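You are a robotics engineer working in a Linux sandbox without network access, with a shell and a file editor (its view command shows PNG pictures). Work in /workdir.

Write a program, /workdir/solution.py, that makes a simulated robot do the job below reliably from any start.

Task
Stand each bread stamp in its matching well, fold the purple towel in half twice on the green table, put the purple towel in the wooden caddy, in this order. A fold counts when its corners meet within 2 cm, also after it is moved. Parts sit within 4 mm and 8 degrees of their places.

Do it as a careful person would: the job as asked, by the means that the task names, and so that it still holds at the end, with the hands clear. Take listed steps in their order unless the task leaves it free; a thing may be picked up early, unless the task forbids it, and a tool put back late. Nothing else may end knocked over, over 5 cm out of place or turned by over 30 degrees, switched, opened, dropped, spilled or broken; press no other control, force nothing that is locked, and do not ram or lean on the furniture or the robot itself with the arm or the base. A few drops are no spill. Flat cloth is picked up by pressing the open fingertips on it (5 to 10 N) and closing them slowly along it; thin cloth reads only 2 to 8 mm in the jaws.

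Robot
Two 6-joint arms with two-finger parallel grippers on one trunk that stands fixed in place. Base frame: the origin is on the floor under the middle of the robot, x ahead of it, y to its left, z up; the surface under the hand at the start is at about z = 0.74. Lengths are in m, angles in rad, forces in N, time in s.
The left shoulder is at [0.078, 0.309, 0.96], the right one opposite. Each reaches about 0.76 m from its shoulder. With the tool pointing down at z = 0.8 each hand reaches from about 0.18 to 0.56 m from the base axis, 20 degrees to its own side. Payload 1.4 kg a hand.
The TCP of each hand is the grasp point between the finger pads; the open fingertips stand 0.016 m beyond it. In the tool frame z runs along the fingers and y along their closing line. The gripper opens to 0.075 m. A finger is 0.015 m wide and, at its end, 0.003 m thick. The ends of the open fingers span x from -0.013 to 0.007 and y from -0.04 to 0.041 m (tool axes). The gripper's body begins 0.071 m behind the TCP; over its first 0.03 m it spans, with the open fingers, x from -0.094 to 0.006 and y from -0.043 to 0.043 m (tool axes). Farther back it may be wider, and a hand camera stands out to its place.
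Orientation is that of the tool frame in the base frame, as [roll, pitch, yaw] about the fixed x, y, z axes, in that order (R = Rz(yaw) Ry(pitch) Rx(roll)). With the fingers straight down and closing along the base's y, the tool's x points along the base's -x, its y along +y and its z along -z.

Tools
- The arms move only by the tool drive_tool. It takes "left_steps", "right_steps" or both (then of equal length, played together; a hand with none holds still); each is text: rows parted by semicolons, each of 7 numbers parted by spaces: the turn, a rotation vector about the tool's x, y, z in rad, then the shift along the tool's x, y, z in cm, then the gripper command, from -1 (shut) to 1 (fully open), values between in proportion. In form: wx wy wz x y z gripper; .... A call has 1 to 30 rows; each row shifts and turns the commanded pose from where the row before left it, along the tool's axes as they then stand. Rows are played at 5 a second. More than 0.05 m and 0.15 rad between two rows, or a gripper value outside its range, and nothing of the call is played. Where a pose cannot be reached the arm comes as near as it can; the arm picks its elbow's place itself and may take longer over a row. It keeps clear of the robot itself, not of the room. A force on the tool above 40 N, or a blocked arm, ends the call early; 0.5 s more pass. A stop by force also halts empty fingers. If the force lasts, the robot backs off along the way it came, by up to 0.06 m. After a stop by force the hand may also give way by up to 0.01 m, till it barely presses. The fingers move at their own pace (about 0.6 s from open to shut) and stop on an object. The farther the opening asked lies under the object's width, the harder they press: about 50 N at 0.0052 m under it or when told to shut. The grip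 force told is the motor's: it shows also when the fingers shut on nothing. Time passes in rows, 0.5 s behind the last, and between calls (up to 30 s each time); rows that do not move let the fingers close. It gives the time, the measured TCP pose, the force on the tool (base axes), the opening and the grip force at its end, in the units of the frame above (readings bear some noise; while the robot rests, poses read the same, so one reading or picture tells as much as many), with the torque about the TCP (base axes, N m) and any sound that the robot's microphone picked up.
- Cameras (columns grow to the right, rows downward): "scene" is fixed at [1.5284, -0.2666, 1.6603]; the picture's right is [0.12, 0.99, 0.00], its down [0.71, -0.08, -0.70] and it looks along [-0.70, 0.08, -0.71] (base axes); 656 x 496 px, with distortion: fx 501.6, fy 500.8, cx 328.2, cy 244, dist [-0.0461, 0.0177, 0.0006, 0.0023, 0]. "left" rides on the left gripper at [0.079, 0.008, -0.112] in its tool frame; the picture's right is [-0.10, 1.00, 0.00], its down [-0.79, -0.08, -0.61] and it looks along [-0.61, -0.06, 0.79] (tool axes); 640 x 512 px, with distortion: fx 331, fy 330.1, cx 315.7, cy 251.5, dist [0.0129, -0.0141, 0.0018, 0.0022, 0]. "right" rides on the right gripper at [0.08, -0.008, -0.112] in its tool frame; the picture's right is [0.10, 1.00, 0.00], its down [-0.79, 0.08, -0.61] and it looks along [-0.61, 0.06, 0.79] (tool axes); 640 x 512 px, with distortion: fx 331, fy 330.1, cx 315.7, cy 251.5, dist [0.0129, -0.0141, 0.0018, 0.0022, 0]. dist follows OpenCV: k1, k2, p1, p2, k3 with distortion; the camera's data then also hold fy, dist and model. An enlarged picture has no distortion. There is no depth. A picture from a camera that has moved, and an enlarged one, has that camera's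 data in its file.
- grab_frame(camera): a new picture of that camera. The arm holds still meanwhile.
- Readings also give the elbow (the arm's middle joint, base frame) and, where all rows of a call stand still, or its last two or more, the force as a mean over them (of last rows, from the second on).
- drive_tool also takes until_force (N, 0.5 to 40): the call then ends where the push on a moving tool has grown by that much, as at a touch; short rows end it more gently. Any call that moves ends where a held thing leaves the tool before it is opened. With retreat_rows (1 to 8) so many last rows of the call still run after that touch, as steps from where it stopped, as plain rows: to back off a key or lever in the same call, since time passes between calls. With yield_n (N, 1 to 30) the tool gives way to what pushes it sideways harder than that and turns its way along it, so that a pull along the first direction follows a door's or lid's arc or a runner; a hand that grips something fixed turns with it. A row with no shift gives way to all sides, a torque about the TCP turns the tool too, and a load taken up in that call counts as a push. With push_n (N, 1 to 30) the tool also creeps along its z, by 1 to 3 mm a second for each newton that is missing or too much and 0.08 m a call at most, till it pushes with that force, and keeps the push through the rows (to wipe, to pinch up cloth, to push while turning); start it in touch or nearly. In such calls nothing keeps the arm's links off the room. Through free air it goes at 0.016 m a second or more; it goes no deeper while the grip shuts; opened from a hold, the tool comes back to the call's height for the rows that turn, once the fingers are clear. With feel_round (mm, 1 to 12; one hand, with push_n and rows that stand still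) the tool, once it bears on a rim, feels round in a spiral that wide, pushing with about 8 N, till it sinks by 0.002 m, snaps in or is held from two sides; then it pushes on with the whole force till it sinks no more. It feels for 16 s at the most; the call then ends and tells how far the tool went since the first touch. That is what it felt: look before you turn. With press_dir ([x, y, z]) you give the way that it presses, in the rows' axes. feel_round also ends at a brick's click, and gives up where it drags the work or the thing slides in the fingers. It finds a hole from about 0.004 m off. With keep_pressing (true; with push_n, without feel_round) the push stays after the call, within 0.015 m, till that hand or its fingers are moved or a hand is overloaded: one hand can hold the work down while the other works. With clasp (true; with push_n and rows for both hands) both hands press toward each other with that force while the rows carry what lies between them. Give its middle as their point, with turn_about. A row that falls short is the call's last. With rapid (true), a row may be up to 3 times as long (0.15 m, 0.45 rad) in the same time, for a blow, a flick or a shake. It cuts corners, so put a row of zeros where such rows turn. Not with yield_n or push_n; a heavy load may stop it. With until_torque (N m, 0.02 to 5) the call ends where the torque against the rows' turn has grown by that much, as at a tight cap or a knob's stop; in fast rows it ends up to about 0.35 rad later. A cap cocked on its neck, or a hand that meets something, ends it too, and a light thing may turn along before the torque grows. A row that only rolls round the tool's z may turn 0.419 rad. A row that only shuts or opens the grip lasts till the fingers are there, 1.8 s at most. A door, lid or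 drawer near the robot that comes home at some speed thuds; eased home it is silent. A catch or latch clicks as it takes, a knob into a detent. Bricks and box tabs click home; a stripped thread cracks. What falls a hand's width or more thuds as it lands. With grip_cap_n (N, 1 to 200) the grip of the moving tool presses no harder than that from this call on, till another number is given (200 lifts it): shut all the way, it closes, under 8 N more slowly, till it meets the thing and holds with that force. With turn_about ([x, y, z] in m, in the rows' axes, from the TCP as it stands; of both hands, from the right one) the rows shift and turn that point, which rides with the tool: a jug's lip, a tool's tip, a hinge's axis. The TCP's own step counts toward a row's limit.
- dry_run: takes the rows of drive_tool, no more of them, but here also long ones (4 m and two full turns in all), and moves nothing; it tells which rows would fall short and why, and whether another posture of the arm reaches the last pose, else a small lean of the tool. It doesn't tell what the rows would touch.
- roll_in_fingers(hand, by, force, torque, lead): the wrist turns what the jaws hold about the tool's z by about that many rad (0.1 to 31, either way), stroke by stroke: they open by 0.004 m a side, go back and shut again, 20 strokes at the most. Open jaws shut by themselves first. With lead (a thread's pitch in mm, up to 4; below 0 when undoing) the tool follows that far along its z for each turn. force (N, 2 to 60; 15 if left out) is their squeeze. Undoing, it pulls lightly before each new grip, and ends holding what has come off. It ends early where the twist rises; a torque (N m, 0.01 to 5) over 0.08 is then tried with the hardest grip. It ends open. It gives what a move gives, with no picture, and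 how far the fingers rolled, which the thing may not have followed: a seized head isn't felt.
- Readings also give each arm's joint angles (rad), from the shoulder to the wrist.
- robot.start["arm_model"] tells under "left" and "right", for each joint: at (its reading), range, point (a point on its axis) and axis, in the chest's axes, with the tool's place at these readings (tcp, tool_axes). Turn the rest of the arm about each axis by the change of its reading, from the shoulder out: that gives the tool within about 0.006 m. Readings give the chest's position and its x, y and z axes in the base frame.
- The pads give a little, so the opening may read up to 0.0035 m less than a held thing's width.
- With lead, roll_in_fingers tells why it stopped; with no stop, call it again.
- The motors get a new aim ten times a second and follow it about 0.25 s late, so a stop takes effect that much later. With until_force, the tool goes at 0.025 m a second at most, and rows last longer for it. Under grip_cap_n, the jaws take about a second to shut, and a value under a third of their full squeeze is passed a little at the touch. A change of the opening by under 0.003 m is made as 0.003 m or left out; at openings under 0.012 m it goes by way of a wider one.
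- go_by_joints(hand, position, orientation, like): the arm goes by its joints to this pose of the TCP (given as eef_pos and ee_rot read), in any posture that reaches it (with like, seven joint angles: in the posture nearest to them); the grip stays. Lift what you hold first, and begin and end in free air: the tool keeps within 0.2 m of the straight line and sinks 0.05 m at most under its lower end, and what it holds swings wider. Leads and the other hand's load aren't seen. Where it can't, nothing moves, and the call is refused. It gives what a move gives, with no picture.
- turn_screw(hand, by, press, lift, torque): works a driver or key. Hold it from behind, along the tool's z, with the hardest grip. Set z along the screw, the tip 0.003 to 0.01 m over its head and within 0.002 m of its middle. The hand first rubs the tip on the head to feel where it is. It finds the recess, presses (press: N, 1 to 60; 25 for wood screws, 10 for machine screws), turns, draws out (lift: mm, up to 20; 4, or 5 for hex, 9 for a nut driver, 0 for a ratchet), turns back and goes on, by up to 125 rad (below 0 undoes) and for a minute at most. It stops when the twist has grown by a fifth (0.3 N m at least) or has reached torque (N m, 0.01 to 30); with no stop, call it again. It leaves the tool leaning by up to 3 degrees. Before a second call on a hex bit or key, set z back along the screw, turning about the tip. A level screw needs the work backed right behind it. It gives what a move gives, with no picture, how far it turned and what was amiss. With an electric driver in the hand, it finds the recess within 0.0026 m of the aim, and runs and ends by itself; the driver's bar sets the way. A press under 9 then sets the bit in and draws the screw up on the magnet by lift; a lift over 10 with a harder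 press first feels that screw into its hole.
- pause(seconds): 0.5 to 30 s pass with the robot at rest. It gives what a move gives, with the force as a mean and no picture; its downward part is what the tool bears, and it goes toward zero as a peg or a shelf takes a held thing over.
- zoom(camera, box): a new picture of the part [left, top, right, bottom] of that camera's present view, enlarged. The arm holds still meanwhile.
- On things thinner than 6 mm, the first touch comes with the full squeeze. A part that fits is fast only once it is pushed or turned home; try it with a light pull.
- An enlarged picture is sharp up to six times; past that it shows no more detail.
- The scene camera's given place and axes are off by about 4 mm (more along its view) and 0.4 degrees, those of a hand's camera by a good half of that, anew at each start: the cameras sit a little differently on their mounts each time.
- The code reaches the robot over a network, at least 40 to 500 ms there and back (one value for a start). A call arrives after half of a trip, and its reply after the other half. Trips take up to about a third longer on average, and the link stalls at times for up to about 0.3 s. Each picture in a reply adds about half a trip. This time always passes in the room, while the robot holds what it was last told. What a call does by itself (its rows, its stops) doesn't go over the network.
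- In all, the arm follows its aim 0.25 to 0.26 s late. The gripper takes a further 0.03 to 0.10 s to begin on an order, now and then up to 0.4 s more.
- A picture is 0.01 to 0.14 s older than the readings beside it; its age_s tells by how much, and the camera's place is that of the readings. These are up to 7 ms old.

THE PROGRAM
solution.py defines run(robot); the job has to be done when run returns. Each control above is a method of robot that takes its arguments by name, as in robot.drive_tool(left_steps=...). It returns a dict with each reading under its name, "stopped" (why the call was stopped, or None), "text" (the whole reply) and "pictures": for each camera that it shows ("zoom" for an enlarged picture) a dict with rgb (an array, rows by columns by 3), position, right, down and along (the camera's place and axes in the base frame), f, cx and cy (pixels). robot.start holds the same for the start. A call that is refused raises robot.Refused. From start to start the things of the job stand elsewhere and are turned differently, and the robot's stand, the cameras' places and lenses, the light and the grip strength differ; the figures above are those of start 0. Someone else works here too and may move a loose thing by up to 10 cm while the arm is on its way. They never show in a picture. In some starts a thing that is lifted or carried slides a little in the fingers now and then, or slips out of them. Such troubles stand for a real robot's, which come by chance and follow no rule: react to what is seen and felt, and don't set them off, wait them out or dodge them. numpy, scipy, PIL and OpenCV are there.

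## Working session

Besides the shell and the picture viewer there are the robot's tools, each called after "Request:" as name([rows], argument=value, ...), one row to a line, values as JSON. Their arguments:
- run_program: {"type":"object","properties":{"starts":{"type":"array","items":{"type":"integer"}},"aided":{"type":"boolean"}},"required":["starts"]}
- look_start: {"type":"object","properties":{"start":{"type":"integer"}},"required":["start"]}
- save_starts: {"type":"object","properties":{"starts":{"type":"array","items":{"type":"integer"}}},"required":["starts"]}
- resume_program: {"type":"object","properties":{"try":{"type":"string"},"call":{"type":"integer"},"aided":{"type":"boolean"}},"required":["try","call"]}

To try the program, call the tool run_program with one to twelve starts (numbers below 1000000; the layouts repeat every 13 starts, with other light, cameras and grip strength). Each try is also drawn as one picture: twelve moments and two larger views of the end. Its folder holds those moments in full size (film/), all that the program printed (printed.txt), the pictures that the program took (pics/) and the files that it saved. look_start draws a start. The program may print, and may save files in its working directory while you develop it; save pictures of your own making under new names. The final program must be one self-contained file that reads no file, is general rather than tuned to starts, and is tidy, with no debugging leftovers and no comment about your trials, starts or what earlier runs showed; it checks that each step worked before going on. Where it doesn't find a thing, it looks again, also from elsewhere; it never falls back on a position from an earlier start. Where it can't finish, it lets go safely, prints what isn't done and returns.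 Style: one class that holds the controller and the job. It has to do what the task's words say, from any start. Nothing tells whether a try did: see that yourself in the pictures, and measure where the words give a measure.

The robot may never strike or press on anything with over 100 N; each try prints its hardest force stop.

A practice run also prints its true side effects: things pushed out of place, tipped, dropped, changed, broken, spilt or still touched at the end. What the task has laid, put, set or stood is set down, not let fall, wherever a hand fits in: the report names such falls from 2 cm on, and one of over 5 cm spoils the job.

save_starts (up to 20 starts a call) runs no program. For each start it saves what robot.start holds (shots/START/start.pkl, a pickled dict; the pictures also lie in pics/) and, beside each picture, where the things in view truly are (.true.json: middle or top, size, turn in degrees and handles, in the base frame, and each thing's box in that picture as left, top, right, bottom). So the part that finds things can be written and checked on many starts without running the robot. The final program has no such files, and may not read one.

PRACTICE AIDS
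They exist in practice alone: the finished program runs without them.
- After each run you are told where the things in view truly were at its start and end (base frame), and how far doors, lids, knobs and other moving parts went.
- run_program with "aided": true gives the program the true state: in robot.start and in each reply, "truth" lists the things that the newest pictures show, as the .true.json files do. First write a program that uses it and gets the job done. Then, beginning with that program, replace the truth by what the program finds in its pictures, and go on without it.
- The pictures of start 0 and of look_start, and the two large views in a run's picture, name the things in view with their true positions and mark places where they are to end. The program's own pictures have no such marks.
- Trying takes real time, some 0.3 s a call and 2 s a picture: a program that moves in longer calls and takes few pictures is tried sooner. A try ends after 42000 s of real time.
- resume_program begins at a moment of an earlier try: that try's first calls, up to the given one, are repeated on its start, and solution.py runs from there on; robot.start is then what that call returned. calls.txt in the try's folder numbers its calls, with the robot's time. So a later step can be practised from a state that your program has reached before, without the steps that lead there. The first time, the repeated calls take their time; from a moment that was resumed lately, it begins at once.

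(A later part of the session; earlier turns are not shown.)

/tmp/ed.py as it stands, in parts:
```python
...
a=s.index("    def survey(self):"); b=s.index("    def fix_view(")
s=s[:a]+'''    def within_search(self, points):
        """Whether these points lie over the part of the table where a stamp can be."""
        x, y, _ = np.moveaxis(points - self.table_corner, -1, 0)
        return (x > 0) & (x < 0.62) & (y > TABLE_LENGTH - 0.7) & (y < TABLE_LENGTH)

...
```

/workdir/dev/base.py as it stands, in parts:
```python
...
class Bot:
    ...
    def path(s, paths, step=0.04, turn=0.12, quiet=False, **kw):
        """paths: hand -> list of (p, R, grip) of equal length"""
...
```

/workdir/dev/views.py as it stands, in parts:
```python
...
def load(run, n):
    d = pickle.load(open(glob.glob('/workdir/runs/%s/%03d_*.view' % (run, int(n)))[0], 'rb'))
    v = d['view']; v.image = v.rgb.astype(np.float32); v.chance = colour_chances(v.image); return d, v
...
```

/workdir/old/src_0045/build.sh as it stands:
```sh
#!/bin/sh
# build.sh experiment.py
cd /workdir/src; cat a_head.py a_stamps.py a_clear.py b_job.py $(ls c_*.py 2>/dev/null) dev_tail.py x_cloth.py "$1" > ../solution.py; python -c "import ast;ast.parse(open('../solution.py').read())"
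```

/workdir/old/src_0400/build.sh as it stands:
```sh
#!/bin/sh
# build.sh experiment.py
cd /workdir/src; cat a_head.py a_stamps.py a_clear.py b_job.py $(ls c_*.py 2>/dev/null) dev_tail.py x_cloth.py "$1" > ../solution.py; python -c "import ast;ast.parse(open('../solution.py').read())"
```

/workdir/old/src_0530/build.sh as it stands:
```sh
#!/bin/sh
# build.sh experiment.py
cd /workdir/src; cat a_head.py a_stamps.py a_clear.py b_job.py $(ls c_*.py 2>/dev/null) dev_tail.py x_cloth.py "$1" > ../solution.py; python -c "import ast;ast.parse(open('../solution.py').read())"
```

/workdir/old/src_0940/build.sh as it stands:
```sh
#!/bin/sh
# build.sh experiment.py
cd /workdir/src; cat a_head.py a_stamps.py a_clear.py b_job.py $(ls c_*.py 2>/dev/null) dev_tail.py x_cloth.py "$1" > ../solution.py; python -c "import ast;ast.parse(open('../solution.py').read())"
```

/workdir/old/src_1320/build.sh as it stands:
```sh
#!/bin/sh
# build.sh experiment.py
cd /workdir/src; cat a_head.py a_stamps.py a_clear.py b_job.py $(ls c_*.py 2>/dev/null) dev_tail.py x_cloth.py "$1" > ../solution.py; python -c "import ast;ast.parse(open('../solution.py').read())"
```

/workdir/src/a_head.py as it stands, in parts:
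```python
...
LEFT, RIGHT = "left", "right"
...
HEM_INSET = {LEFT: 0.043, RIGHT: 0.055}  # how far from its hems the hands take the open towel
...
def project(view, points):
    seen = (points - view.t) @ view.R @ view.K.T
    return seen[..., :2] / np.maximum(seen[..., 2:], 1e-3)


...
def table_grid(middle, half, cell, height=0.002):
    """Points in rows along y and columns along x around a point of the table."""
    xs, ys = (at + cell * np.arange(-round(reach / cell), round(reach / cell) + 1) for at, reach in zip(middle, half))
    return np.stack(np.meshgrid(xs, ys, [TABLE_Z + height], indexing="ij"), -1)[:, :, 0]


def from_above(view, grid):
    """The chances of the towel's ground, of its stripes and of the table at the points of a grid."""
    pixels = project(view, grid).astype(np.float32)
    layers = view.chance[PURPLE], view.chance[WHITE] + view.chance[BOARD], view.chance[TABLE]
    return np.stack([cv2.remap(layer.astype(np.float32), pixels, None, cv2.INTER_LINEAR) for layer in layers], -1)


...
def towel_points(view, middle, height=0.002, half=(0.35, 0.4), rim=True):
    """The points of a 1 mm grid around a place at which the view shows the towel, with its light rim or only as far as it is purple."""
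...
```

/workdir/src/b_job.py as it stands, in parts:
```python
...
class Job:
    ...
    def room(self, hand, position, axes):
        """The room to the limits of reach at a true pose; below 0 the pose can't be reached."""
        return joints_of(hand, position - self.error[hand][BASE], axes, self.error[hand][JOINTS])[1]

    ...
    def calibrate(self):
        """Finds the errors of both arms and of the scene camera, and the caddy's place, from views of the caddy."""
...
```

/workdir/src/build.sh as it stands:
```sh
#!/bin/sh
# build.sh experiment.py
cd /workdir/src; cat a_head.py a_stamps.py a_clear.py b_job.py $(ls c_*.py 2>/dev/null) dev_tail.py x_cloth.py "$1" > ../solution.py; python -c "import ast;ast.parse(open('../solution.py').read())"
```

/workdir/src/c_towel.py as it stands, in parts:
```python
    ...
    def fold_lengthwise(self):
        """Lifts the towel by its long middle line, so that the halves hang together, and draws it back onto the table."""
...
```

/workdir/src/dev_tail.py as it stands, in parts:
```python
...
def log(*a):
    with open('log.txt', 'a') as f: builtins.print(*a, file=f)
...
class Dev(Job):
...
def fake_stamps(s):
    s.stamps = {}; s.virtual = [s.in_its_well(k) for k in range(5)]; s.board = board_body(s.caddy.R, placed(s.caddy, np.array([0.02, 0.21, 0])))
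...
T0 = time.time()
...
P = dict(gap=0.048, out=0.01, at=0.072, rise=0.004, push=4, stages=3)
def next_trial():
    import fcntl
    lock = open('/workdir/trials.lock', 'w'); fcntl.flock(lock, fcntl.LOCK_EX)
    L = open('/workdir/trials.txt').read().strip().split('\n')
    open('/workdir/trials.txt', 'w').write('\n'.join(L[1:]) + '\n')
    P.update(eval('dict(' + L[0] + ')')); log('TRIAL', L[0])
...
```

```bash
cd /workdir; sed -n 60,140p src/dev_tail.py | cut -c1-260; cat trials.txt | head -20; cat points.txt | head -30; cat dev/ups.py; nproc
```

```text
    s.stamps = {}; s.virtual = [s.in_its_well(k) for k in range(5)]; s.board = board_body(s.caddy.R, placed(s.caddy, np.array([0.02, 0.21, 0])))
def _find_towel(s):
    T = Job.find_towel(s); C = s.towel('flat'); log('   found', T.middle, C.mean(0), heading(T.across), T.whole); return T
Dev.find_towel = _find_towel
def _calibrate(s):
    Job.calibrate(s); s.off = s.caddy.t - s.robot.truth['wooden caddy']['centre']; s.off[2] = 0; s.save()
    log('CAL off', s.off, 'yaw', heading(s.caddy.R[:, 0]), 'corner', s.table_corner, 'chi', (s.fit_log.fun[39:] ** 2).mean().round(2), len(s.fit_log.fun), *[(s.error[h] * 1000).round().astype(int) for h in SIDE])
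Dev.calibrate = _calibrate
def true_mid(s, kind):
    t = s.robot.truth.get(STAMP_NAMES[kind] + ' bread stamp')
    return (np.array(t['centre']) + s.off, t['tilt']) if t else (np.zeros(3), None)
def report(s, tag, stamp):
    c, tilt = true_mid(s, stamp.kind)
    log('   ', tag, '#%d' % s.robot.n, 't', s.reading['clock'], 'kind', stamp.kind, 'est-true', ((placed(stamp, 0.046 * Z) - c) * 1000).round(1), 'tilt', round(np.degrees(np.arccos(min(1, stamp.R[2, 2]))), 1), tilt, 'true-well', ((c - 0.046 * Z - s.well(stamp.
def keep(s, view, tag):
    v = Record(**{k: x for k, x in vars(view).items() if k not in ('chance', 'image')}, rgb=np.uint8(view.image.clip(0, 255).round()))
    pickle.dump(dict(view=v, truth=dict(s.robot.truth), off=getattr(s, 'off', None), caddy=s.caddy, board=s.board, stamps=s.stamps, held=s.held, pose=s.pose(LEFT), corner=s.table_corner), open('%03d_%s.view' % (s.robot.n, tag), 'wb'))
    return view
Dev.hand_view = lambda s, hand: keep(s, Job.hand_view(s, hand), hand)
Dev.scene_view = lambda s, *a: keep(s, Job.scene_view(s, *a), 'scene')
def _survey(s):
    Job.survey(s); b = s.robot.truth['stamp board']
    log('SURVEY board', ((s.board.t - b['centre'] - s.off) * 1000).round(1), np.degrees(heading(s.board.R[:, 0])).round(1), b['yaw'] - 90)
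    for st in s.stamps.values(): report(s, 'found', st)
    s.save()
Dev.survey = _survey
def _see_held(s, view, *a):
    st = Job.see_held(s, view, *a); report(s, 'held', st); return st
Dev.see_held = _see_held
def desc(A):
    az = heading(A[:, 1]) - np.pi / 2; return 'az %d tilt %d' % ((np.degrees(az) + 180) % 360 - 180, np.degrees(np.arctan2(A[:, 2] @ level(az), -A[2, 2])))
def _take(s, stamp, grasp):
    log('TAKE #%d' % s.robot.n, stamp.kind, 'cost %.2f' % grasp.cost, grasp.along, desc(grasp.step.axes), 'real %d' % (time.time() - T0)); Job.take(s, stamp, grasp)
Dev.take = _take
def _release(s, opening):
    k = s.held.kind; log('    release', desc(s.goal[LEFT].axes))
    try: Job.release(s, opening)
    finally:
        if k in s.stamps: report(s, 'SET', s.stamps[k])
    s.save()
Dev.release = _release
T0 = time.time()
def print(*a): log('PRINT', *a); builtins.print(*a)
def _settle(s, *a, **k):
    n = s.robot.n; Job.settle(s, *a, **k); log('    settle', s.robot.n - n, ((s.pose(LEFT)[0] - s.goal[LEFT].position) * 1000).round(1))
Dev.settle = _settle
Dev.peek_hand = lambda s, tag: s.hand_view(LEFT) if getattr(s, 'verbose', 0) else None
def _raw(j, tag, p):
    if not getattr(j, 'verbose', 0): return
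    h = min(SIDE, key=j.width); j.scene_view(np.array(p, float) + 0.08 * Y, 0.5); t = j.robot.truth['purple towel']; C = np.array(t['own_corners'])
    log(tag, '#%d' % j.robot.n, 'tip', ((j.tip(h) - j.off) * 1000).round(), *(C * 1000).round().astype(int), 'top', t['top_z'], 'w', j.width(h))
Dev.raw = _raw
P = dict(gap=0.048, out=0.01, at=0.072, rise=0.004, push=4, stages=3)
def next_trial():
    import fcntl
    lock = open('/workdir/trials.lock', 'w'); fcntl.flock(lock, fcntl.LOCK_EX)
    L = open('/workdir/trials.txt').read().strip().split('\n')
    open('/workdir/trials.txt', 'w').write('\n'.join(L[1:]) + '\n')
    P.update(eval('dict(' + L[0] + ')')); log('TRIAL', L[0])
def resumed(robot):
    j = Dev(robot); n = start_no()
    j.load('/workdir/runs/' + open('/workdir/points.txt').read().split('\n%d ' % n)[1].split()[0] + '_state.pkl')
    return j
def _attempt(s, step):
    log('=====', step.__name__, s.robot.n, 't', s.reading['clock'], 'real', round(time.time() - T0))
    if s.overview is not None: s.save()
    return Job.attempt(s, step)
Dev.attempt = _attempt
P['d'] = (0, 0)
def _peek_both(s, spots):
    if not getattr(s, 'verbose', 0): return
    C = np.array(s.flat_corners) + s.off; a = unit((C[0] - C[1]) * [1, 1, 0]); m = (C[0] + C[1]) / 2
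    log('RES pinch', [round(1000 * (spots[h] - m) @ a, 1) for h in SIDE], [round(1000 * (s.tip(h) - m) @ a, 1) for h in SIDE], [round(1000 * (s.tip(h) - m) @ np.cross(a, Z), 1) for h in SIDE], [s.width(h) for h in SIDE])
    for h in SIDE: s.hand_view(h)
Dev.peek = _peek_both
def _find_towel2(s):
    T = _find_towel(s); s.flat_corners = s.robot.truth['purple towel']['own_corners']; return T
Dev.find_towel = _find_towel2


1013 162_start1013/027
1015 162_start1015/027
1016 162_start1016/027
1014 162_start1014/027
"""python dev/ups.py hand cols glob... : the hand's views after the first lifts, with the first fold's result"""
import sys, glob, re, pickle, numpy as np, cv2
hand, cols, tiles = sys.argv[1], int(sys.argv[2]), []
for d in sorted(sum((glob.glob('/workdir/runs/' + g) for g in sys.argv[3:]), [])):
    try: L = open(d + '/log.txt').read()
    except OSError: continue
    for n, w in re.findall(r'note #(\d+) up .* w (\S+)', L):
        f = glob.glob('%s/%03d_%s.view' % (d, int(n), hand))
        if not f: continue
        im = cv2.resize(pickle.load(open(f[0], 'rb'))['view'].rgb[130:400, 130:510] if hand == 'right' else pickle.load(open(f[0], 'rb'))['view'].rgb[20:300, 130:510], None, fx=0.62, fy=0.62, interpolation=cv2.INTER_AREA).copy()
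        m = re.search(r'TOWEL seen.*1-0, 2-3 (\[.*?\]) (\[.*?\])', L)
        cv2.putText(im, d.split('/')[-1].replace('_start', ' ') + ' #' + n + ' ' + w, (3, 12), 0, 0.42, (255, 255, 0))
        if m: cv2.putText(im, m[1 + (hand == 'right')], (3, 160), 0, 0.45, (255, 255, 0))
        tiles.append(im)
while len(tiles) % cols: tiles.append(tiles[0] * 0)
cv2.imwrite('/workdir/v/a.png', np.vstack([np.hstack(tiles[i:i + cols]) for i in range(0, len(tiles), cols)])[..., ::-1])
2
```

```bash
cd /workdir; cat > src/e92.py <<'EOF'
def run(robot):
    j = Dev(robot); next_trial(); HEM_INSET[RIGHT] = P['inset']; j.calibrate(); fake_stamps(j)
    j.fold_lengthwise()
    log('real', time.time() - T0)
EOF
cat > src/p.sh <<'EOF'
# first-fold log of the last N runs
cd /workdir; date; for d in $(ls -dtr runs/* | tail -${1:-1}); do echo "== ${d#runs/} $(grep TRIAL $d/log.txt) $(grep 'TOWEL seen' $d/log.txt | head -1 | sed 's/.*2-3//; s/top.*//')"; grep 'up \[\|PRINT\|TEXT' $d/log.txt | sed 's/  */ /g; s/ lean/ l/; s/ room.*//; s/ note //' | cut -c1-110; grep -A30 Traceback $d/printed.txt | grep -v '\^\|~~' | cut -c1-160 | tail -2; done
EOF
python - <<'EOF'
open('/workdir/trials.txt','w').write('inset=0.046\n'*12)
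EOF
sh src/build.sh e92.py
```

```text
(no output)
```

Request:
run_program(starts=[1013,1014,1015,1016,1017,1018,1019,1020,1023,1024,1026,1029], aided=true)

```text
start 1013: the simulator could not run this start; take another

start 1014: the program ran to its end; ended at 98 s after 41 calls; force stops 0; side effects: none; picture: runs/184_start1014/film.png
truly, at the start (base frame, m): wooden caddy middle [0.476, 0.097, 0.755], turned 89.0 degrees; smallest bread stamp middle [0.487, 0.3, 0.796], turned 90.0 degrees; small bread stamp middle [0.647, 0.314, 0.796], turned 8.0 degrees; medium bread stamp middle [0.314, 0.441, 0.757], turned -160.0 degrees; large bread stamp middle [0.426, 0.3, 0.796], turned 90.0 degrees; largest bread stamp middle [0.559, 0.333, 0.796], turned -11.0 degrees; purple towel middle [0.459, -0.414, 0.74], its own corners [[0.664, -0.215, 0.741], [0.353, -0.155, 0.742], [0.262, -0.606, 0.741], [0.573, -0.655, 0.715]], 100% lying open; green table top [0.67, -0.03, 0.74], turned 90.0 degrees; wooden caddy top [0.476, 0.061, 0.748], turned 89.0 degrees; stamp board middle [0.49, 0.3, 0.745], turned 90.0 degrees
truly, at the end (base frame, m): wooden caddy middle [0.476, 0.097, 0.755], turned 89.0 degrees; smallest bread stamp middle [0.487, 0.3, 0.796], turned 90.0 degrees; small bread stamp middle [0.647, 0.314, 0.796], turned 8.0 degrees; medium bread stamp middle [0.314, 0.441, 0.757], turned -160.0 degrees; large bread stamp middle [0.426, 0.3, 0.796], turned 90.0 degrees; largest bread stamp middle [0.559, 0.333, 0.796], turned -11.0 degrees; purple towel middle [0.361, -0.306, 0.742], its own corners [[0.286, -0.074, 0.741], [0.282, -0.075, 0.743], [0.295, -0.532, 0.743], [0.292, -0.534, 0.741]], 52% lying open;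 green table top [0.67, -0.03, 0.74], turned 90.0 degrees; wooden caddy top [0.476, 0.061, 0.748], turned 89.0 degrees; stamp board middle [0.49, 0.3, 0.745], turned 90.0 degrees

start 1015: the simulator could not run this start; take another

start 1016: the program ran to its end; ended at 97 s after 42 calls; force stops 0; side effects: none; picture: runs/184_start1016/film.png
truly, at the start (base frame, m): wooden caddy middle [0.47, 0.19, 0.755], turned 90.0 degrees; smallest bread stamp middle [0.493, 0.373, 0.796], turned -91.0 degrees; small bread stamp middle [0.628, 0.4, 0.796], turned 91.0 degrees; medium bread stamp middle [0.335, 0.413, 0.796], turned -56.0 degrees; large bread stamp middle [0.475, 0.545, 0.759], turned 2.0 degrees; largest bread stamp middle [0.557, 0.398, 0.796], turned 91.0 degrees; purple towel middle [0.407, -0.353, 0.736], its own corners [[0.596, -0.142, 0.741], [0.281, -0.104, 0.742], [0.254, -0.528, 0.69], [0.536, -0.535, 0.675]], 93% lying open; green table top [0.67, 0.07, 0.74], turned 90.0 degrees; wooden caddy top [0.47, 0.154, 0.748], turned 90.0 degrees; stamp board middle [0.493, 0.396, 0.745], turned 91.0 degrees
truly, at the end (base frame, m): wooden caddy middle [0.47, 0.19, 0.755], turned 90.0 degrees; smallest bread stamp middle [0.493, 0.373, 0.796], turned -91.0 degrees; small bread stamp middle [0.628, 0.4, 0.796], turned 91.0 degrees; medium bread stamp middle [0.335, 0.413, 0.796], turned -56.0 degrees; large bread stamp middle [0.475, 0.545, 0.759], turned 2.0 degrees; largest bread stamp middle [0.557, 0.398, 0.796], turned 91.0 degrees; purple towel middle [0.366, -0.218, 0.742], its own corners [[0.296, 0.016, 0.741], [0.29, 0.016, 0.743], [0.298, -0.442, 0.743], [0.294, -0.445, 0.741]], 52% lying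 open; green table top [0.67, 0.07, 0.74], turned 90.0 degrees; wooden caddy top [0.47, 0.154, 0.748], turned 90.0 degrees; stamp board middle [0.493, 0.396, 0.745], turned 91.0 degrees

start 1017: the program crashed; ended at 95 s after 39 calls; force stops 0; side effects: bc towel is still touched; picture: runs/184_start1017/film.png
truly, at the start (base frame, m): wooden caddy middle [0.52, 0.24, 0.755], turned 90.0 degrees; smallest bread stamp middle [0.529, 0.481, 0.796], turned -83.0 degrees; small bread stamp middle [0.684, 0.419, 0.796], turned -176.0 degrees; medium bread stamp middle [0.406, 0.456, 0.796], turned 90.0 degrees; large bread stamp middle [0.476, 0.455, 0.796], turned 90.0 degrees; largest bread stamp middle [0.604, 0.455, 0.796], turned 90.0 degrees; purple towel middle [0.464, -0.297, 0.737], its own corners [[0.656, -0.088, 0.741], [0.342, -0.045, 0.742], [0.288, -0.501, 0.713], [0.589, -0.495, 0.679]], 95% lying open; green table top [0.72, 0.12, 0.74], turned 90.0 degrees; wooden caddy top [0.52, 0.204, 0.748], turned 90.0 degrees; stamp board middle [0.54, 0.455, 0.745], turned 90.0 degrees
truly, at the end (base frame, m): wooden caddy middle [0.52, 0.24, 0.755], turned 90.0 degrees; smallest bread stamp middle [0.529, 0.481, 0.796], turned -83.0 degrees; small bread stamp middle [0.684, 0.419, 0.796], turned -176.0 degrees; medium bread stamp middle [0.406, 0.456, 0.796], turned 90.0 degrees; large bread stamp middle [0.476, 0.455, 0.796], turned 90.0 degrees; largest bread stamp middle [0.604, 0.455, 0.796], turned 90.0 degrees; purple towel middle [0.465, -0.168, 0.741], its own corners [[0.637, 0.041, 0.742], [0.376, 0.088, 0.742], [0.299, -0.36, 0.706], [0.581, -0.414, 0.741]], 94% lying open; green table top [0.72, 0.12, 0.74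], turned 90.0 degrees; wooden caddy top [0.52, 0.204, 0.748], turned 90.0 degrees; stamp board middle [0.54, 0.455, 0.745], turned 90.0 degrees
Traceback (most recent call last):
  File "solution.py", line 1891, in run
    j.fold_lengthwise()
    ~~~~~~~~~~~~~~~~~^^
  File "solution.py", line 1542, in fold_lengthwise
    spots, axes = self.take_middle(towel)
                  ~~~~~~~~~~~~~~~~^^^^^^^
  File "solution.py", line 1527, in take_middle
    spots[hand] = self.see_middle(hand, towel, spots[hand])
                  ~~~~~~~~~~~~~~~^^^^^^^^^^^^^^^^^^^^^^^^^^
  File "solution.py", line 1506, in see_middle
    raise Trouble("the towel is not where it was")
<run_path>.Trouble: the towel is not where it was

start 1018: the simulator could not run this start; take another

start 1019: the program ran to its end; ended at 91 s after 42 calls; force stops 0; side effects: none; picture: runs/184_start1019/film.png
truly, at the start (base frame, m): wooden caddy middle [0.52, 0.24, 0.755], turned 90.0 degrees; smallest bread stamp middle [0.541, 0.426, 0.796], turned -157.0 degrees; small bread stamp middle [0.774, 0.491, 0.755], turned -108.0 degrees; medium bread stamp middle [0.383, 0.438, 0.796], turned 47.0 degrees; large bread stamp middle [0.475, 0.438, 0.796], turned -77.0 degrees; largest bread stamp middle [0.6, 0.453, 0.796], turned 92.0 degrees; purple towel middle [0.511, -0.275, 0.74], its own corners [[0.678, -0.043, 0.741], [0.361, -0.037, 0.742], [0.35, -0.497, 0.734], [0.667, -0.501, 0.73]], 100% lying open; green table top [0.72, 0.12, 0.74], turned 90.0 degrees; wooden caddy top [0.52, 0.204, 0.748], turned 90.0 degrees; stamp board middle [0.536, 0.451, 0.745], turned 92.0 degrees; creased white napkin middle [0.179, 1.001, 0.86], its own corners [[0.333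, 0.863, 0.86], [0.336, 1.125, 0.86], [0.033, 1.133, 0.86], [0.03, 0.871, 0.86]], 100% lying open
truly, at the end (base frame, m): wooden caddy middle [0.52, 0.24, 0.755], turned 90.0 degrees; smallest bread stamp middle [0.541, 0.426, 0.796], turned -157.0 degrees; small bread stamp middle [0.774, 0.491, 0.755], turned -108.0 degrees; medium bread stamp middle [0.383, 0.438, 0.796], turned 47.0 degrees; large bread stamp middle [0.475, 0.438, 0.796], turned -77.0 degrees; largest bread stamp middle [0.6, 0.453, 0.796], turned 92.0 degrees; purple towel middle [0.411, -0.171, 0.742], its own corners [[0.343, 0.063, 0.741], [0.337, 0.064, 0.743], [0.34, -0.395, 0.743], [0.337, -0.398, 0.741]], 52% lying open; green table top [0.72, 0.12, 0.74], turned 90.0 degrees; wooden caddy top [0.52, 0.204, 0.748], turned 90.0 degrees; stamp board middle [0.536, 0.451, 0.745], turned 92.0 degrees

start 1020: the program ran to its end; ended at 91 s after 42 calls; force stops 0; side effects: none; picture: runs/184_start1020/film.png
truly, at the start (base frame, m): wooden caddy middle [0.47, 0.14, 0.755], turned 90.0 degrees; smallest bread stamp middle [0.487, 0.35, 0.796], turned 90.0 degrees; small bread stamp middle [0.73, 0.277, 0.756], turned -111.0 degrees; medium bread stamp middle [0.34, 0.487, 0.757], turned -13.0 degrees; large bread stamp middle [0.426, 0.35, 0.796], turned 90.0 degrees; largest bread stamp middle [0.586, 0.412, 0.791], turned -72.0 degrees; purple towel middle [0.465, -0.375, 0.74], its own corners [[0.679, -0.186, 0.741], [0.371, -0.11, 0.742], [0.259, -0.558, 0.741], [0.566, -0.596, 0.693]], 100% lying open; green table top [0.67, 0.02, 0.74], turned 90.0 degrees; wooden caddy top [0.47, 0.104, 0.748], turned 90.0 degrees; stamp board middle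 [0.49, 0.35, 0.745], turned 90.0 degrees
truly, at the end (base frame, m): wooden caddy middle [0.47, 0.14, 0.755], turned 90.0 degrees; smallest bread stamp middle [0.487, 0.35, 0.796], turned 90.0 degrees; small bread stamp middle [0.73, 0.277, 0.756], turned -111.0 degrees; medium bread stamp middle [0.34, 0.487, 0.757], turned -13.0 degrees; large bread stamp middle [0.426, 0.35, 0.796], turned 90.0 degrees; largest bread stamp middle [0.586, 0.412, 0.791], turned -72.0 degrees; purple towel middle [0.362, -0.264, 0.742], its own corners [[0.291, -0.032, 0.741], [0.285, -0.032, 0.743], [0.293, -0.489, 0.743], [0.29, -0.49, 0.741]], 52% lying open; green table top [0.67, 0.02, 0.74], turned 90.0 degrees; wooden caddy top [0.47, 0.104, 0.748], turned 90.0 degrees; stamp board middle [0.49, 0.35, 0.745], turned 90.0 degrees

start 1023: the simulator could not run this start; take another

start 1024: the simulator could not run this start; take another

start 1026: the simulator could not run this start; take another

start 1029: the program ran to its end; ended at 107 s after 42 calls; force stops 0; side effects: none; picture: runs/184_start1029/film.png
truly, at the start (base frame, m): wooden caddy middle [0.47, 0.19, 0.755], turned 90.0 degrees; smallest bread stamp middle [0.493, 0.373, 0.796], turned -91.0 degrees; small bread stamp middle [0.628, 0.4, 0.796], turned 91.0 degrees; medium bread stamp middle [0.335, 0.413, 0.796], turned -56.0 degrees; large bread stamp middle [0.475, 0.545, 0.759], turned 2.0 degrees; largest bread stamp middle [0.557, 0.398, 0.796], turned 91.0 degrees; purple towel middle [0.407, -0.353, 0.736], its own corners [[0.596, -0.142, 0.741], [0.281, -0.104, 0.742], [0.254, -0.528, 0.69], [0.536, -0.535, 0.675]], 93% lying open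; green table top [0.67, 0.07, 0.74], turned 90.0 degrees; wooden caddy top [0.47, 0.154, 0.748], turned 90.0 degrees; stamp board middle [0.493, 0.396, 0.745], turned 91.0 degrees
truly, at the end (base frame, m): wooden caddy middle [0.47, 0.19, 0.755], turned 90.0 degrees; smallest bread stamp middle [0.493, 0.373, 0.796], turned -91.0 degrees; small bread stamp middle [0.628, 0.4, 0.796], turned 91.0 degrees; medium bread stamp middle [0.335, 0.413, 0.796], turned -56.0 degrees; large bread stamp middle [0.475, 0.545, 0.759], turned 2.0 degrees; largest bread stamp middle [0.557, 0.398, 0.796], turned 91.0 degrees; purple towel middle [0.367, -0.216, 0.742], its own corners [[0.295, 0.017, 0.741], [0.29, 0.017, 0.743], [0.3, -0.441, 0.743], [0.297, -0.443, 0.741]], 52% lying open; green table top [0.67, 0.07, 0.74], turned 90.0 degrees; wooden caddy top [0.47, 0.154, 0.748], turned 90.0 degrees; stamp board middle [0.493, 0.396, 0.745], turned 91.0 degrees
```

```bash
cd /workdir; sh src/p.sh 12
```

```text
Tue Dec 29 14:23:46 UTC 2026
== 184_start1018 TRIAL inset=0.046 
== 184_start1026 TRIAL inset=0.046 
== 184_start1024 TRIAL inset=0.046 
== 184_start1013 TRIAL inset=0.046 
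== 184_start1015 TRIAL inset=0.046 
== 184_start1023 TRIAL inset=0.046 
== 184_start1019 TRIAL inset=0.046  [-6  1  2] [3 3 2] 
#37 up [-0.0882 -0.036 0.0248 0.0748 0.1255] w 0.0019 l 0.3206
#38 up [-0.1282 -0.082 -0.034 0.0205 0.0683 0.1165] w 0.0019 l 0.0073
== 184_start1017 TRIAL inset=0.046 
#37 up [-0.0852 -0.034 0.0278 0.0783 0.127 ] w 0.0019 l 0.1942
    raise Trouble("the towel is not where it was")
<run_path>.Trouble: the towel is not where it was
== 184_start1016 TRIAL inset=0.046  [-6  0  2] [4 3 2] 
#37 up [-0.0845 -0.0342 -0.0035 0.0275 0.078 0.1268] w 0.002 l 0.114
#38 up [-0.0857 -0.036 -0.0002 0.0208 0.0688 0.117 ] w 0.002 l 0.0115
== 184_start1014 TRIAL inset=0.046  [-4 -1  2] [3 2 2] 
#36 up [-0.0847 -0.034 -0.0002 0.0263 0.0763 0.126 ] w 0.0019 l 0.4641
#37 up [-0.0872 -0.0357 0.001 0.0245 0.075 ] w 0.0019 l 0.0128
== 184_start1029 TRIAL inset=0.046  [-5  0  2] [3 2 2] 
#37 up [-0.0847 -0.0347 -0.0025 0.0275 0.0783 0.1268] w 0.0021 l 0.0908
#38 up [-0.0875 -0.0375 0.0005 0.0225 0.0695 0.1173] w 0.0021 l 0.0018
== 184_start1020 TRIAL inset=0.046  [-6  0  2] [3 1 2] 
#37 up [-0.0885 -0.0367 0. 0.0285 0.08 ] w 0.0019 l 0.4598
#38 up [-0.0842 -0.034 0.0015 0.0233 0.0725 0.1215] w 0.0019 l 0.0076
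```

```bash
cd /workdir; grep -v "^CAL" runs/184_start1017/log.txt | cut -c1-230 | tail -25; ls runs/184_start1017/*.view; cat dev/hv.py
```

```text
TRIAL inset=0.046
  note #20 caddy_share 0.8398 moved [-0.     -0.0001  0.    ] shift [0 0] score 0.95660001039505
TOWEL flat #22 [[0.656, -0.088, 0.741], [0.342, -0.045, 0.742], [0.288, -0.501, 0.713], [0.589, -0.495, 0.679]] 1-0, 2-3 [-314   43    1] [-301   -6   34] top 0.745 open 0.95
   found [ 0.4698 -0.2938  0.74  ] [ 0.4688 -0.2823  0.7188] -0.1318550161586034 False
  note #22 lean 3.1416
  note #22 slide [ 0.1969 -0.0261 -0.9801] jaws [0.1315 0.9913 0.    ] shift [0.     0.1211 0.    ] angle 0
  note #22 routes 1 lack -0.006
  note #26 routes 1 lack -0.006
TOWEL flat #28 [[0.662, 0.026, 0.741], [0.351, 0.086, 0.742], [0.304, -0.364, 0.687], [0.57, -0.427, 0.741]] 1-0, 2-3 [-311   60    1] [-266   63  -54] top 0.745 open 1.0
   found [ 0.4624 -0.1695  0.74  ] [ 0.4718 -0.1698  0.7278] -0.18817804418246623 True
  note #28 lean 0.16
  note #30 across 0.005 along -0.013 stripes [-0.102  -0.05    0.0003  0.0515  0.1023]
  note #31 across -0.0066 along 0.0017 stripes [-0.0557 -0.0052  0.0443  0.0948]
  note #32 misses [[-0.0004  0.0007  0.    ]
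 [-0.0034 -0.0017  0.    ]]
  note #33 misses [[ 0.0015 -0.0007  0.    ]
 [-0.0001 -0.0008  0.    ]]
  note #33 touch [0.0048 0.    ]
  note #34 cant [-0.2865 -1.1459] now [-0.0365 -1.0563]
  note #35 w [0.0021 0.    ] grip [45.3 39.1]
  note #37 up [-0.0852 -0.034   0.0278  0.0783  0.127 ] w 0.0019 lean 0.1942 room 0.1022
  note #39 across -0.0624 along -0.0084 stripes [-0.0862 -0.035   0.0138  0.0578  0.106 ]
runs/184_start1017/002_scene.view
runs/184_start1017/003_scene.view
runs/184_start1017/004_right.view
runs/184_start1017/006_right.view
runs/184_start1017/008_right.view
runs/184_start1017/010_right.view
runs/184_start1017/012_left.view
runs/184_start1017/014_left.view
runs/184_start1017/016_left.view
runs/184_start1017/018_left.view
runs/184_start1017/020_scene.view
runs/184_start1017/021_scene.view
runs/184_start1017/022_scene.view
runs/184_start1017/028_scene.view
runs/184_start1017/030_left.view
runs/184_start1017/031_right.view
runs/184_start1017/037_left.view
runs/184_start1017/039_right.view
"""python dev/hv.py cols run,n,... : the middle of hand views with the held stamp as it was believed to be"""
import sys; sys.path.insert(0, '/workdir/dev')
from views import *
def crop(v, stamps, text, box=(170, 190, 470, 440), scale=1.0):
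    im = cv2.resize(v.rgb, None, fx=scale, fy=scale, interpolation=cv2.INTER_CUBIC)
    for s, c in stamps:
        for p in project(v, placed(s, outline(v, s)[0])) * scale: cv2.circle(im, (int(p[0]), int(p[1])), 0, c, -1)
    x0, y0, x1, y1 = (int(b * scale) for b in box); im = im[y0:y1, x0:x1].copy(); cv2.putText(im, text, (4, 14), 0, 0.45, (255, 255, 0)); return im
def sheet(tiles, cols):
    while len(tiles) % cols: tiles.append(tiles[0] * 0)
    cv2.imwrite('/workdir/v/a.png', np.vstack([np.hstack(tiles[i:i + cols]) for i in range(0, len(tiles), cols)])[..., ::-1])
if __name__ == '__main__':
    tiles = []
    for a in sys.argv[2:]:
        run, *ns = a.split(',')
        for n in ns:
            d, v = load(run, n); tiles.append(crop(v, [(carried(d['held'], HAND, d['pose']), (0, 255, 255))] if d['held'] else [], run[-4:] + ' ' + n, (170, 130, 470, 400)))
    sheet(tiles, int(sys.argv[1]))
```

```bash
cd /workdir; cat dev/vv.py | head -20; cd dev; python vv.py 2 0.8 184_start1017,28,31,37,39
```

```text
"""python dev/vv.py cols scale run,n,n run,n : saved views"""
import sys, glob, pickle, numpy as np, cv2
cols, scale, tiles = int(sys.argv[1]), float(sys.argv[2]), []
for a in sys.argv[3:]:
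    run, *ns = a.split(',')
    for n in ns:
        im = pickle.load(open(glob.glob('/workdir/runs/%s*/%03d_*.view' % (run, int(n)))[0], 'rb'))['view'].rgb
        im = cv2.resize(im, (int(640 * scale), int(512 * scale)), interpolation=cv2.INTER_AREA).copy(); cv2.putText(im, run[-4:] + ' ' + n, (4, 16), 0, 0.5, (255, 255, 0)); tiles.append(im)
while len(tiles) % cols: tiles.append(tiles[0] * 0)
cv2.imwrite('/workdir/v/a.png', np.vstack([np.hstack(tiles[i:i + cols]) for i in range(0, len(tiles), cols)])[..., ::-1])
```

View /workdir/v/a.png

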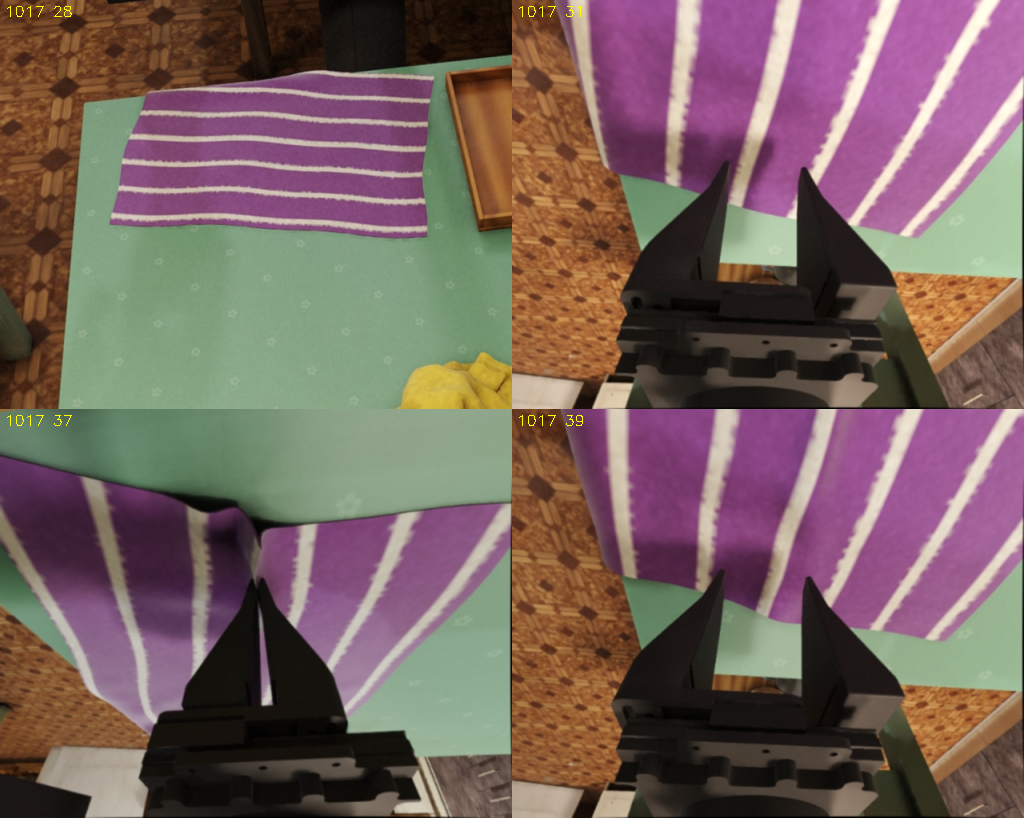

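```bash
cd /workdir/dev; cat views.py | head -30; cat > /tmp/t.py <<'EOF'
import sys; sys.path.insert(0, '/workdir/dev')
from views import *
d, v = load('184_start1017', '39')
rough = np.array([0.425, -0.35, 0.74])
grid = table_grid(rough, (0.25, 0.2), 0.001, 0.001)
seen = from_above(v, grid)
pts = towel_points(v, rough, 0.001, (0.25, 0.2))
m = np.zeros(grid.shape[:2]); ij = np.rint((pts - grid[0, 0])[:, :2] / 0.001).astype(int); m[ij[:, 0], ij[:, 1]] = 1
rgb = cv2.remap(v.rgb, project(v, grid).astype(np.float32), None, cv2.INTER_LINEAR)
cv2.imwrite('/workdir/v/a.png', np.hstack([rgb[..., ::-1], np.uint8(seen.clip(0, 1) * 255)[..., ::-1], np.uint8(np.dstack([m] * 3) * 255)]))
EOF
python /tmp/t.py
```

```text
"""python dev/views.py run cols scale n n n : pictures of saved views with the strongest colour beside them"""
import sys, glob, pickle, numpy as np, cv2
sys.path.insert(0, '/workdir/dev')
from types import SimpleNamespace as Record
src = ''.join(open('/workdir/src/' + f).read() for f in ['a_head.py', 'a_stamps.py', 'a_clear.py'])
exec(src)
PAL = np.uint8([[255,0,0],[255,255,0],[255,255,255],[0,160,0],[0,0,255],[190,120,50],[130,220,170],[250,220,170],[70,70,70],[200,0,200]])
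def load(run, n):
    d = pickle.load(open(glob.glob('/workdir/runs/%s/%03d_*.view' % (run, int(n)))[0], 'rb'))
    v = d['view']; v.image = v.rgb.astype(np.float32); v.chance = colour_chances(v.image); return d, v
if __name__ == '__main__':
    run, cols, scale = sys.argv[1], int(sys.argv[2]), float(sys.argv[3]); tiles = []
    for n in sys.argv[4:]:
        d, v = load(run, n); c = v.chance[:10]
        for im in (v.rgb, np.uint8(PAL[c.argmax(0)] * c.max(0)[..., None].clip(0, 1))):
            im = cv2.resize(im, (int(640 * scale), int(512 * scale)), interpolation=cv2.INTER_AREA).copy(); cv2.putText(im, n, (4, 16), 0, 0.5, (255, 255, 0)); tiles.append(im)
    while len(tiles) % cols: tiles.append(tiles[0] * 0)
    cv2.imwrite('/workdir/v/a.png', np.vstack([np.hstack(tiles[i:i + cols]) for i in range(0, len(tiles), cols)])[..., ::-1])
```

View /workdir/v/a.png

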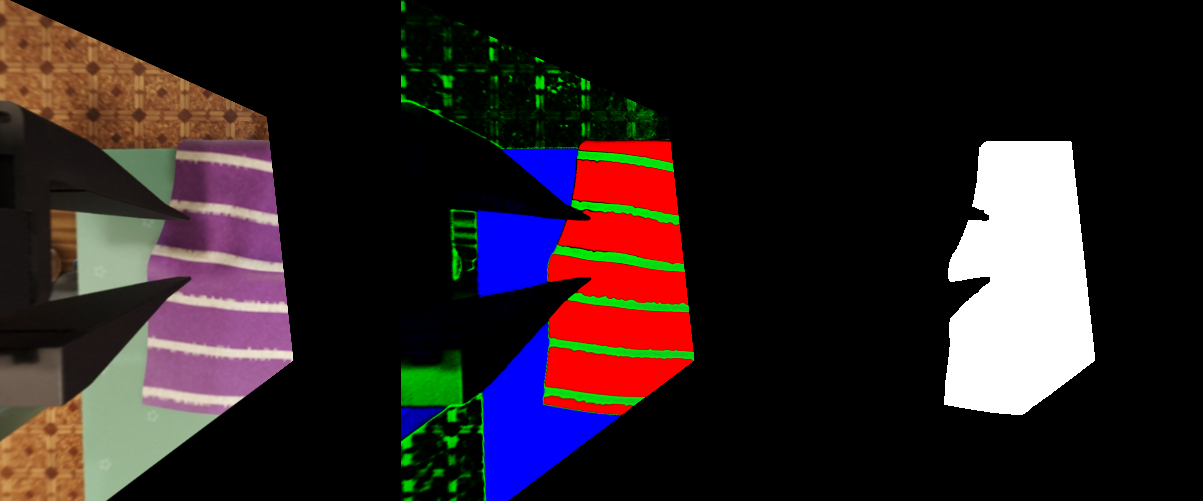

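```bash
cd /workdir; ls runs/183_start1024 | grep -v "pkl\|view"; cat runs/183_start1024/calls.txt | sed -n 178,186p | cut -c1-200; cd dev; python vv.py 3 0.62 183_start1024,164,166,172,174,180,185,196,211,242
```

```text
calls.txt
film
film.png
log.txt
pics
printed.txt
solution.py
178 303.3 s drive_tool
179 304.5 s drive_tool
180 304.6 s grab_frame
181 308.4 s drive_tool
182 312.7 s drive_tool
183 317.1 s drive_tool
184 317.2 s zoom
185 317.6 s zoom
186 320.2 s drive_tool
```

View /workdir/v/a.png

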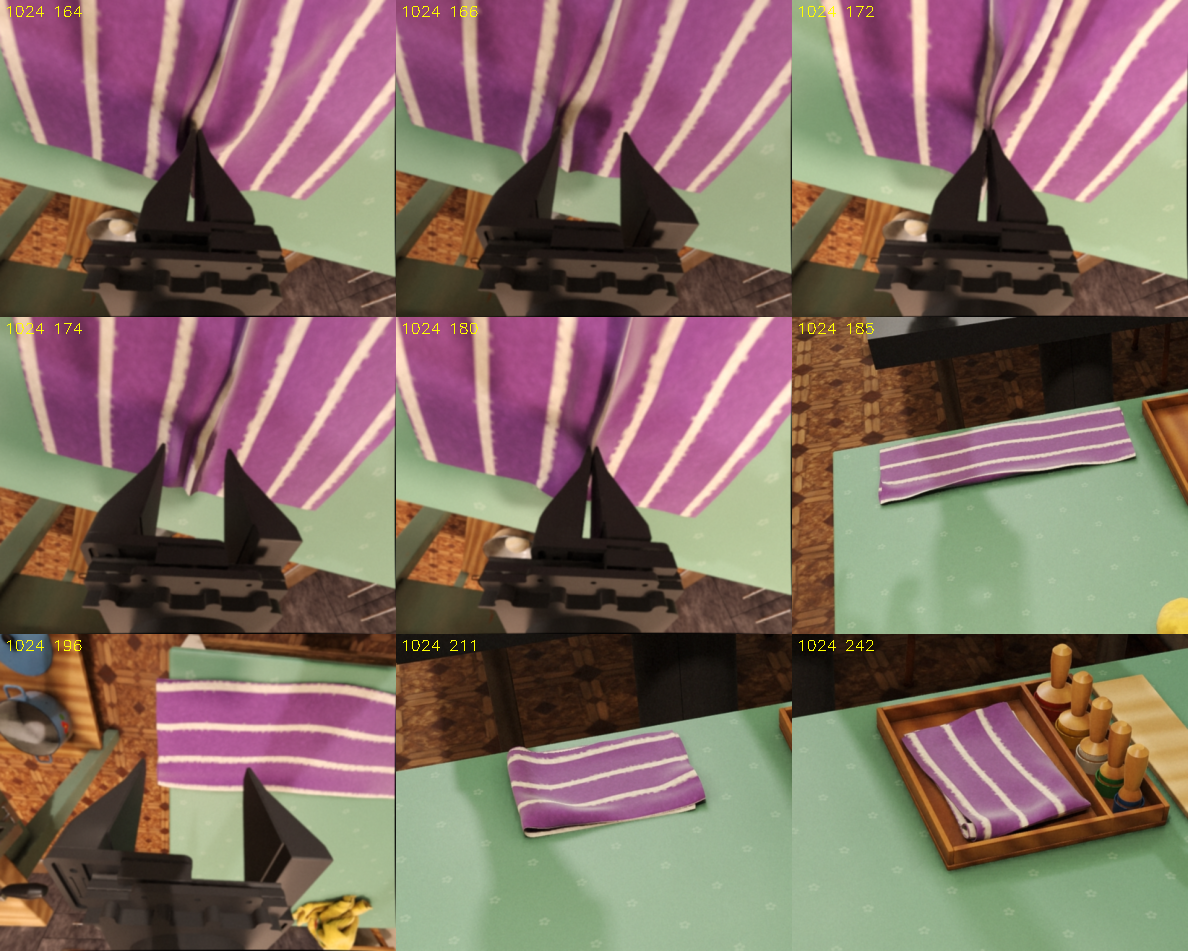

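```bash
cd /workdir; for d in runs/18[012]_*; do echo == $d; grep 'TOWEL seen\|RES B' $d/log.txt | sed 's/  */ /g; s/\[\[0.*\]\] 1-0/1-0/; s/TOWEL seen//; s/ at \[.*up / /; s/ top .*//' | awk '{k=$0; sub(/^ *#[0-9]+/,"",k); if (k!=p) print; p=k}'; done | cut -c1-130
```

```text
== runs/180_start1013
== runs/181_start1013
== runs/182_start1013
 #42 1-0, 2-3 [-6 0 2] [3 1 2]
 #51 1-0, 2-3 [-6 0 2] [3 0 3]
RES B #64 [8 2 1] [3 2 3] [ 9 -38 48] [ 8 -41 47] tip [ 76. -53. 45.]
 #68 [4 1 5] [0 2 3] [ 0 -6 2] max 9
 #75 [4 1 5] [0 2 3] [-1 -5 2] max 9
 #85 [5 1 5] [1 2 3] [ 1 -6 2] max 9
 #97 [4 1 5] [0 2 3] [ 0 -6 2] max 9
 #111 [ 1 -1 5] [-2 1 3] [-3 -6 2] max 7
== runs/182_start1015
 #41 1-0, 2-3 [-5 -3 3] [5 0 2]
 #51 1-0, 2-3 [-6 -2 3] [4 0 2]
RES B #64 [6 6 1] [0 4 4] [ 9 -32 45] [ 4 -36 48] tip [ 72. -54. 46.]
 #68 [-2 -1 5] [-5 5 3] [ 2 -6 2] max 13
 #75 [ 0 -1 5] [-4 5 3] [ 3 -5 2] max 12
 #85 [-1 -1 5] [-5 5 3] [ 3 -5 2] max 13
 #99 [ 3 -9 5] [-3 -1 3] [ 4 -9 2] max 11
== runs/182_start1016
 #41 1-0, 2-3 [-8 -3 2] [0 0 2]
 #50 1-0, 2-3 [-9 -3 2] [1 0 2]
RES B #63 [11 6 1] [3 3 3] [ 11 -37 47] [ 11 -39 47] tip [ 76. -51. 43.]
 #67 [ 4 -2 6] [0 1 3] [ 3 -8 2] max 10
 #74 [ 4 -2 6] [-1 0 3] [ 2 -8 2] max 9
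 #84 [ 4 -1 6] [0 0 2] [ 3 -8 2] max 9
 #99 [ 9 -8 4] [ 5 -5 3] [ 5 -10 1] max 13
== runs/182_start1017
 #42 1-0, 2-3 [-4 3 2] [-2 2 0]
 #52 1-0, 2-3 [-4 2 2] [-3 1 5]
RES B #65 [6 2 1] [2 4 3] [ 6 -37 47] [ 11 -39 51] tip [ 73. -55. 46.]
 #69 [0 1 5] [-1 -1 3] [-2 -4 2] max 6
 #76 [1 1 5] [ 0 -1 3] [-2 -4 2] max 6
 #86 [1 1 5] [ 0 -1 3] [-1 -4 2] max 6
 #100 [ 5 -6 6] [ 4 -6 4] [-2 -7 2] max 10
== runs/182_start1018
 #41 1-0, 2-3 [-6 0 2] [2 2 2]
 #50 1-0, 2-3 [-6 -1 2] [2 2 3]
RES B #63 [13 2 1] [8 1 3] [ 11 -37 44] [ 9 -39 48] tip [ 72. -55. 45.]
 #67 [ 0 -3 6] [-2 -1 2] [ 0 -5 2] max 7
 #74 [ 1 -4 6] [-1 -2 2] [ 0 -5 1] max 7
 #85 [ 1 -4 6] [-1 -1 2] [ 1 -5 1] max 7
 #99 [ 1 -5 5] [-4 -1 2] [ 0 -4 2] max 7
== runs/182_start1023
 #42 1-0, 2-3 [-6 1 2] [2 1 2]
 #52 1-0, 2-3 [-6 1 2] [ 2 -1 4]
RES B #65 [12 2 1] [6 2 3] [ 11 -36 47] [ 10 -44 55] tip [ 73. -54. 45.]
 #69 [-1 -4 6] [-4 -2 2] [-1 -7 2] max 7
 #76 [ 0 -4 6] [-3 -2 2] [-1 -7 2] max 7
 #86 [ 0 -4 6] [-2 -3 2] [ 0 -7 2] max 7
 #100 [ 2 -7 6] [-3 -4 3] [-1 -6 2] max 9
```

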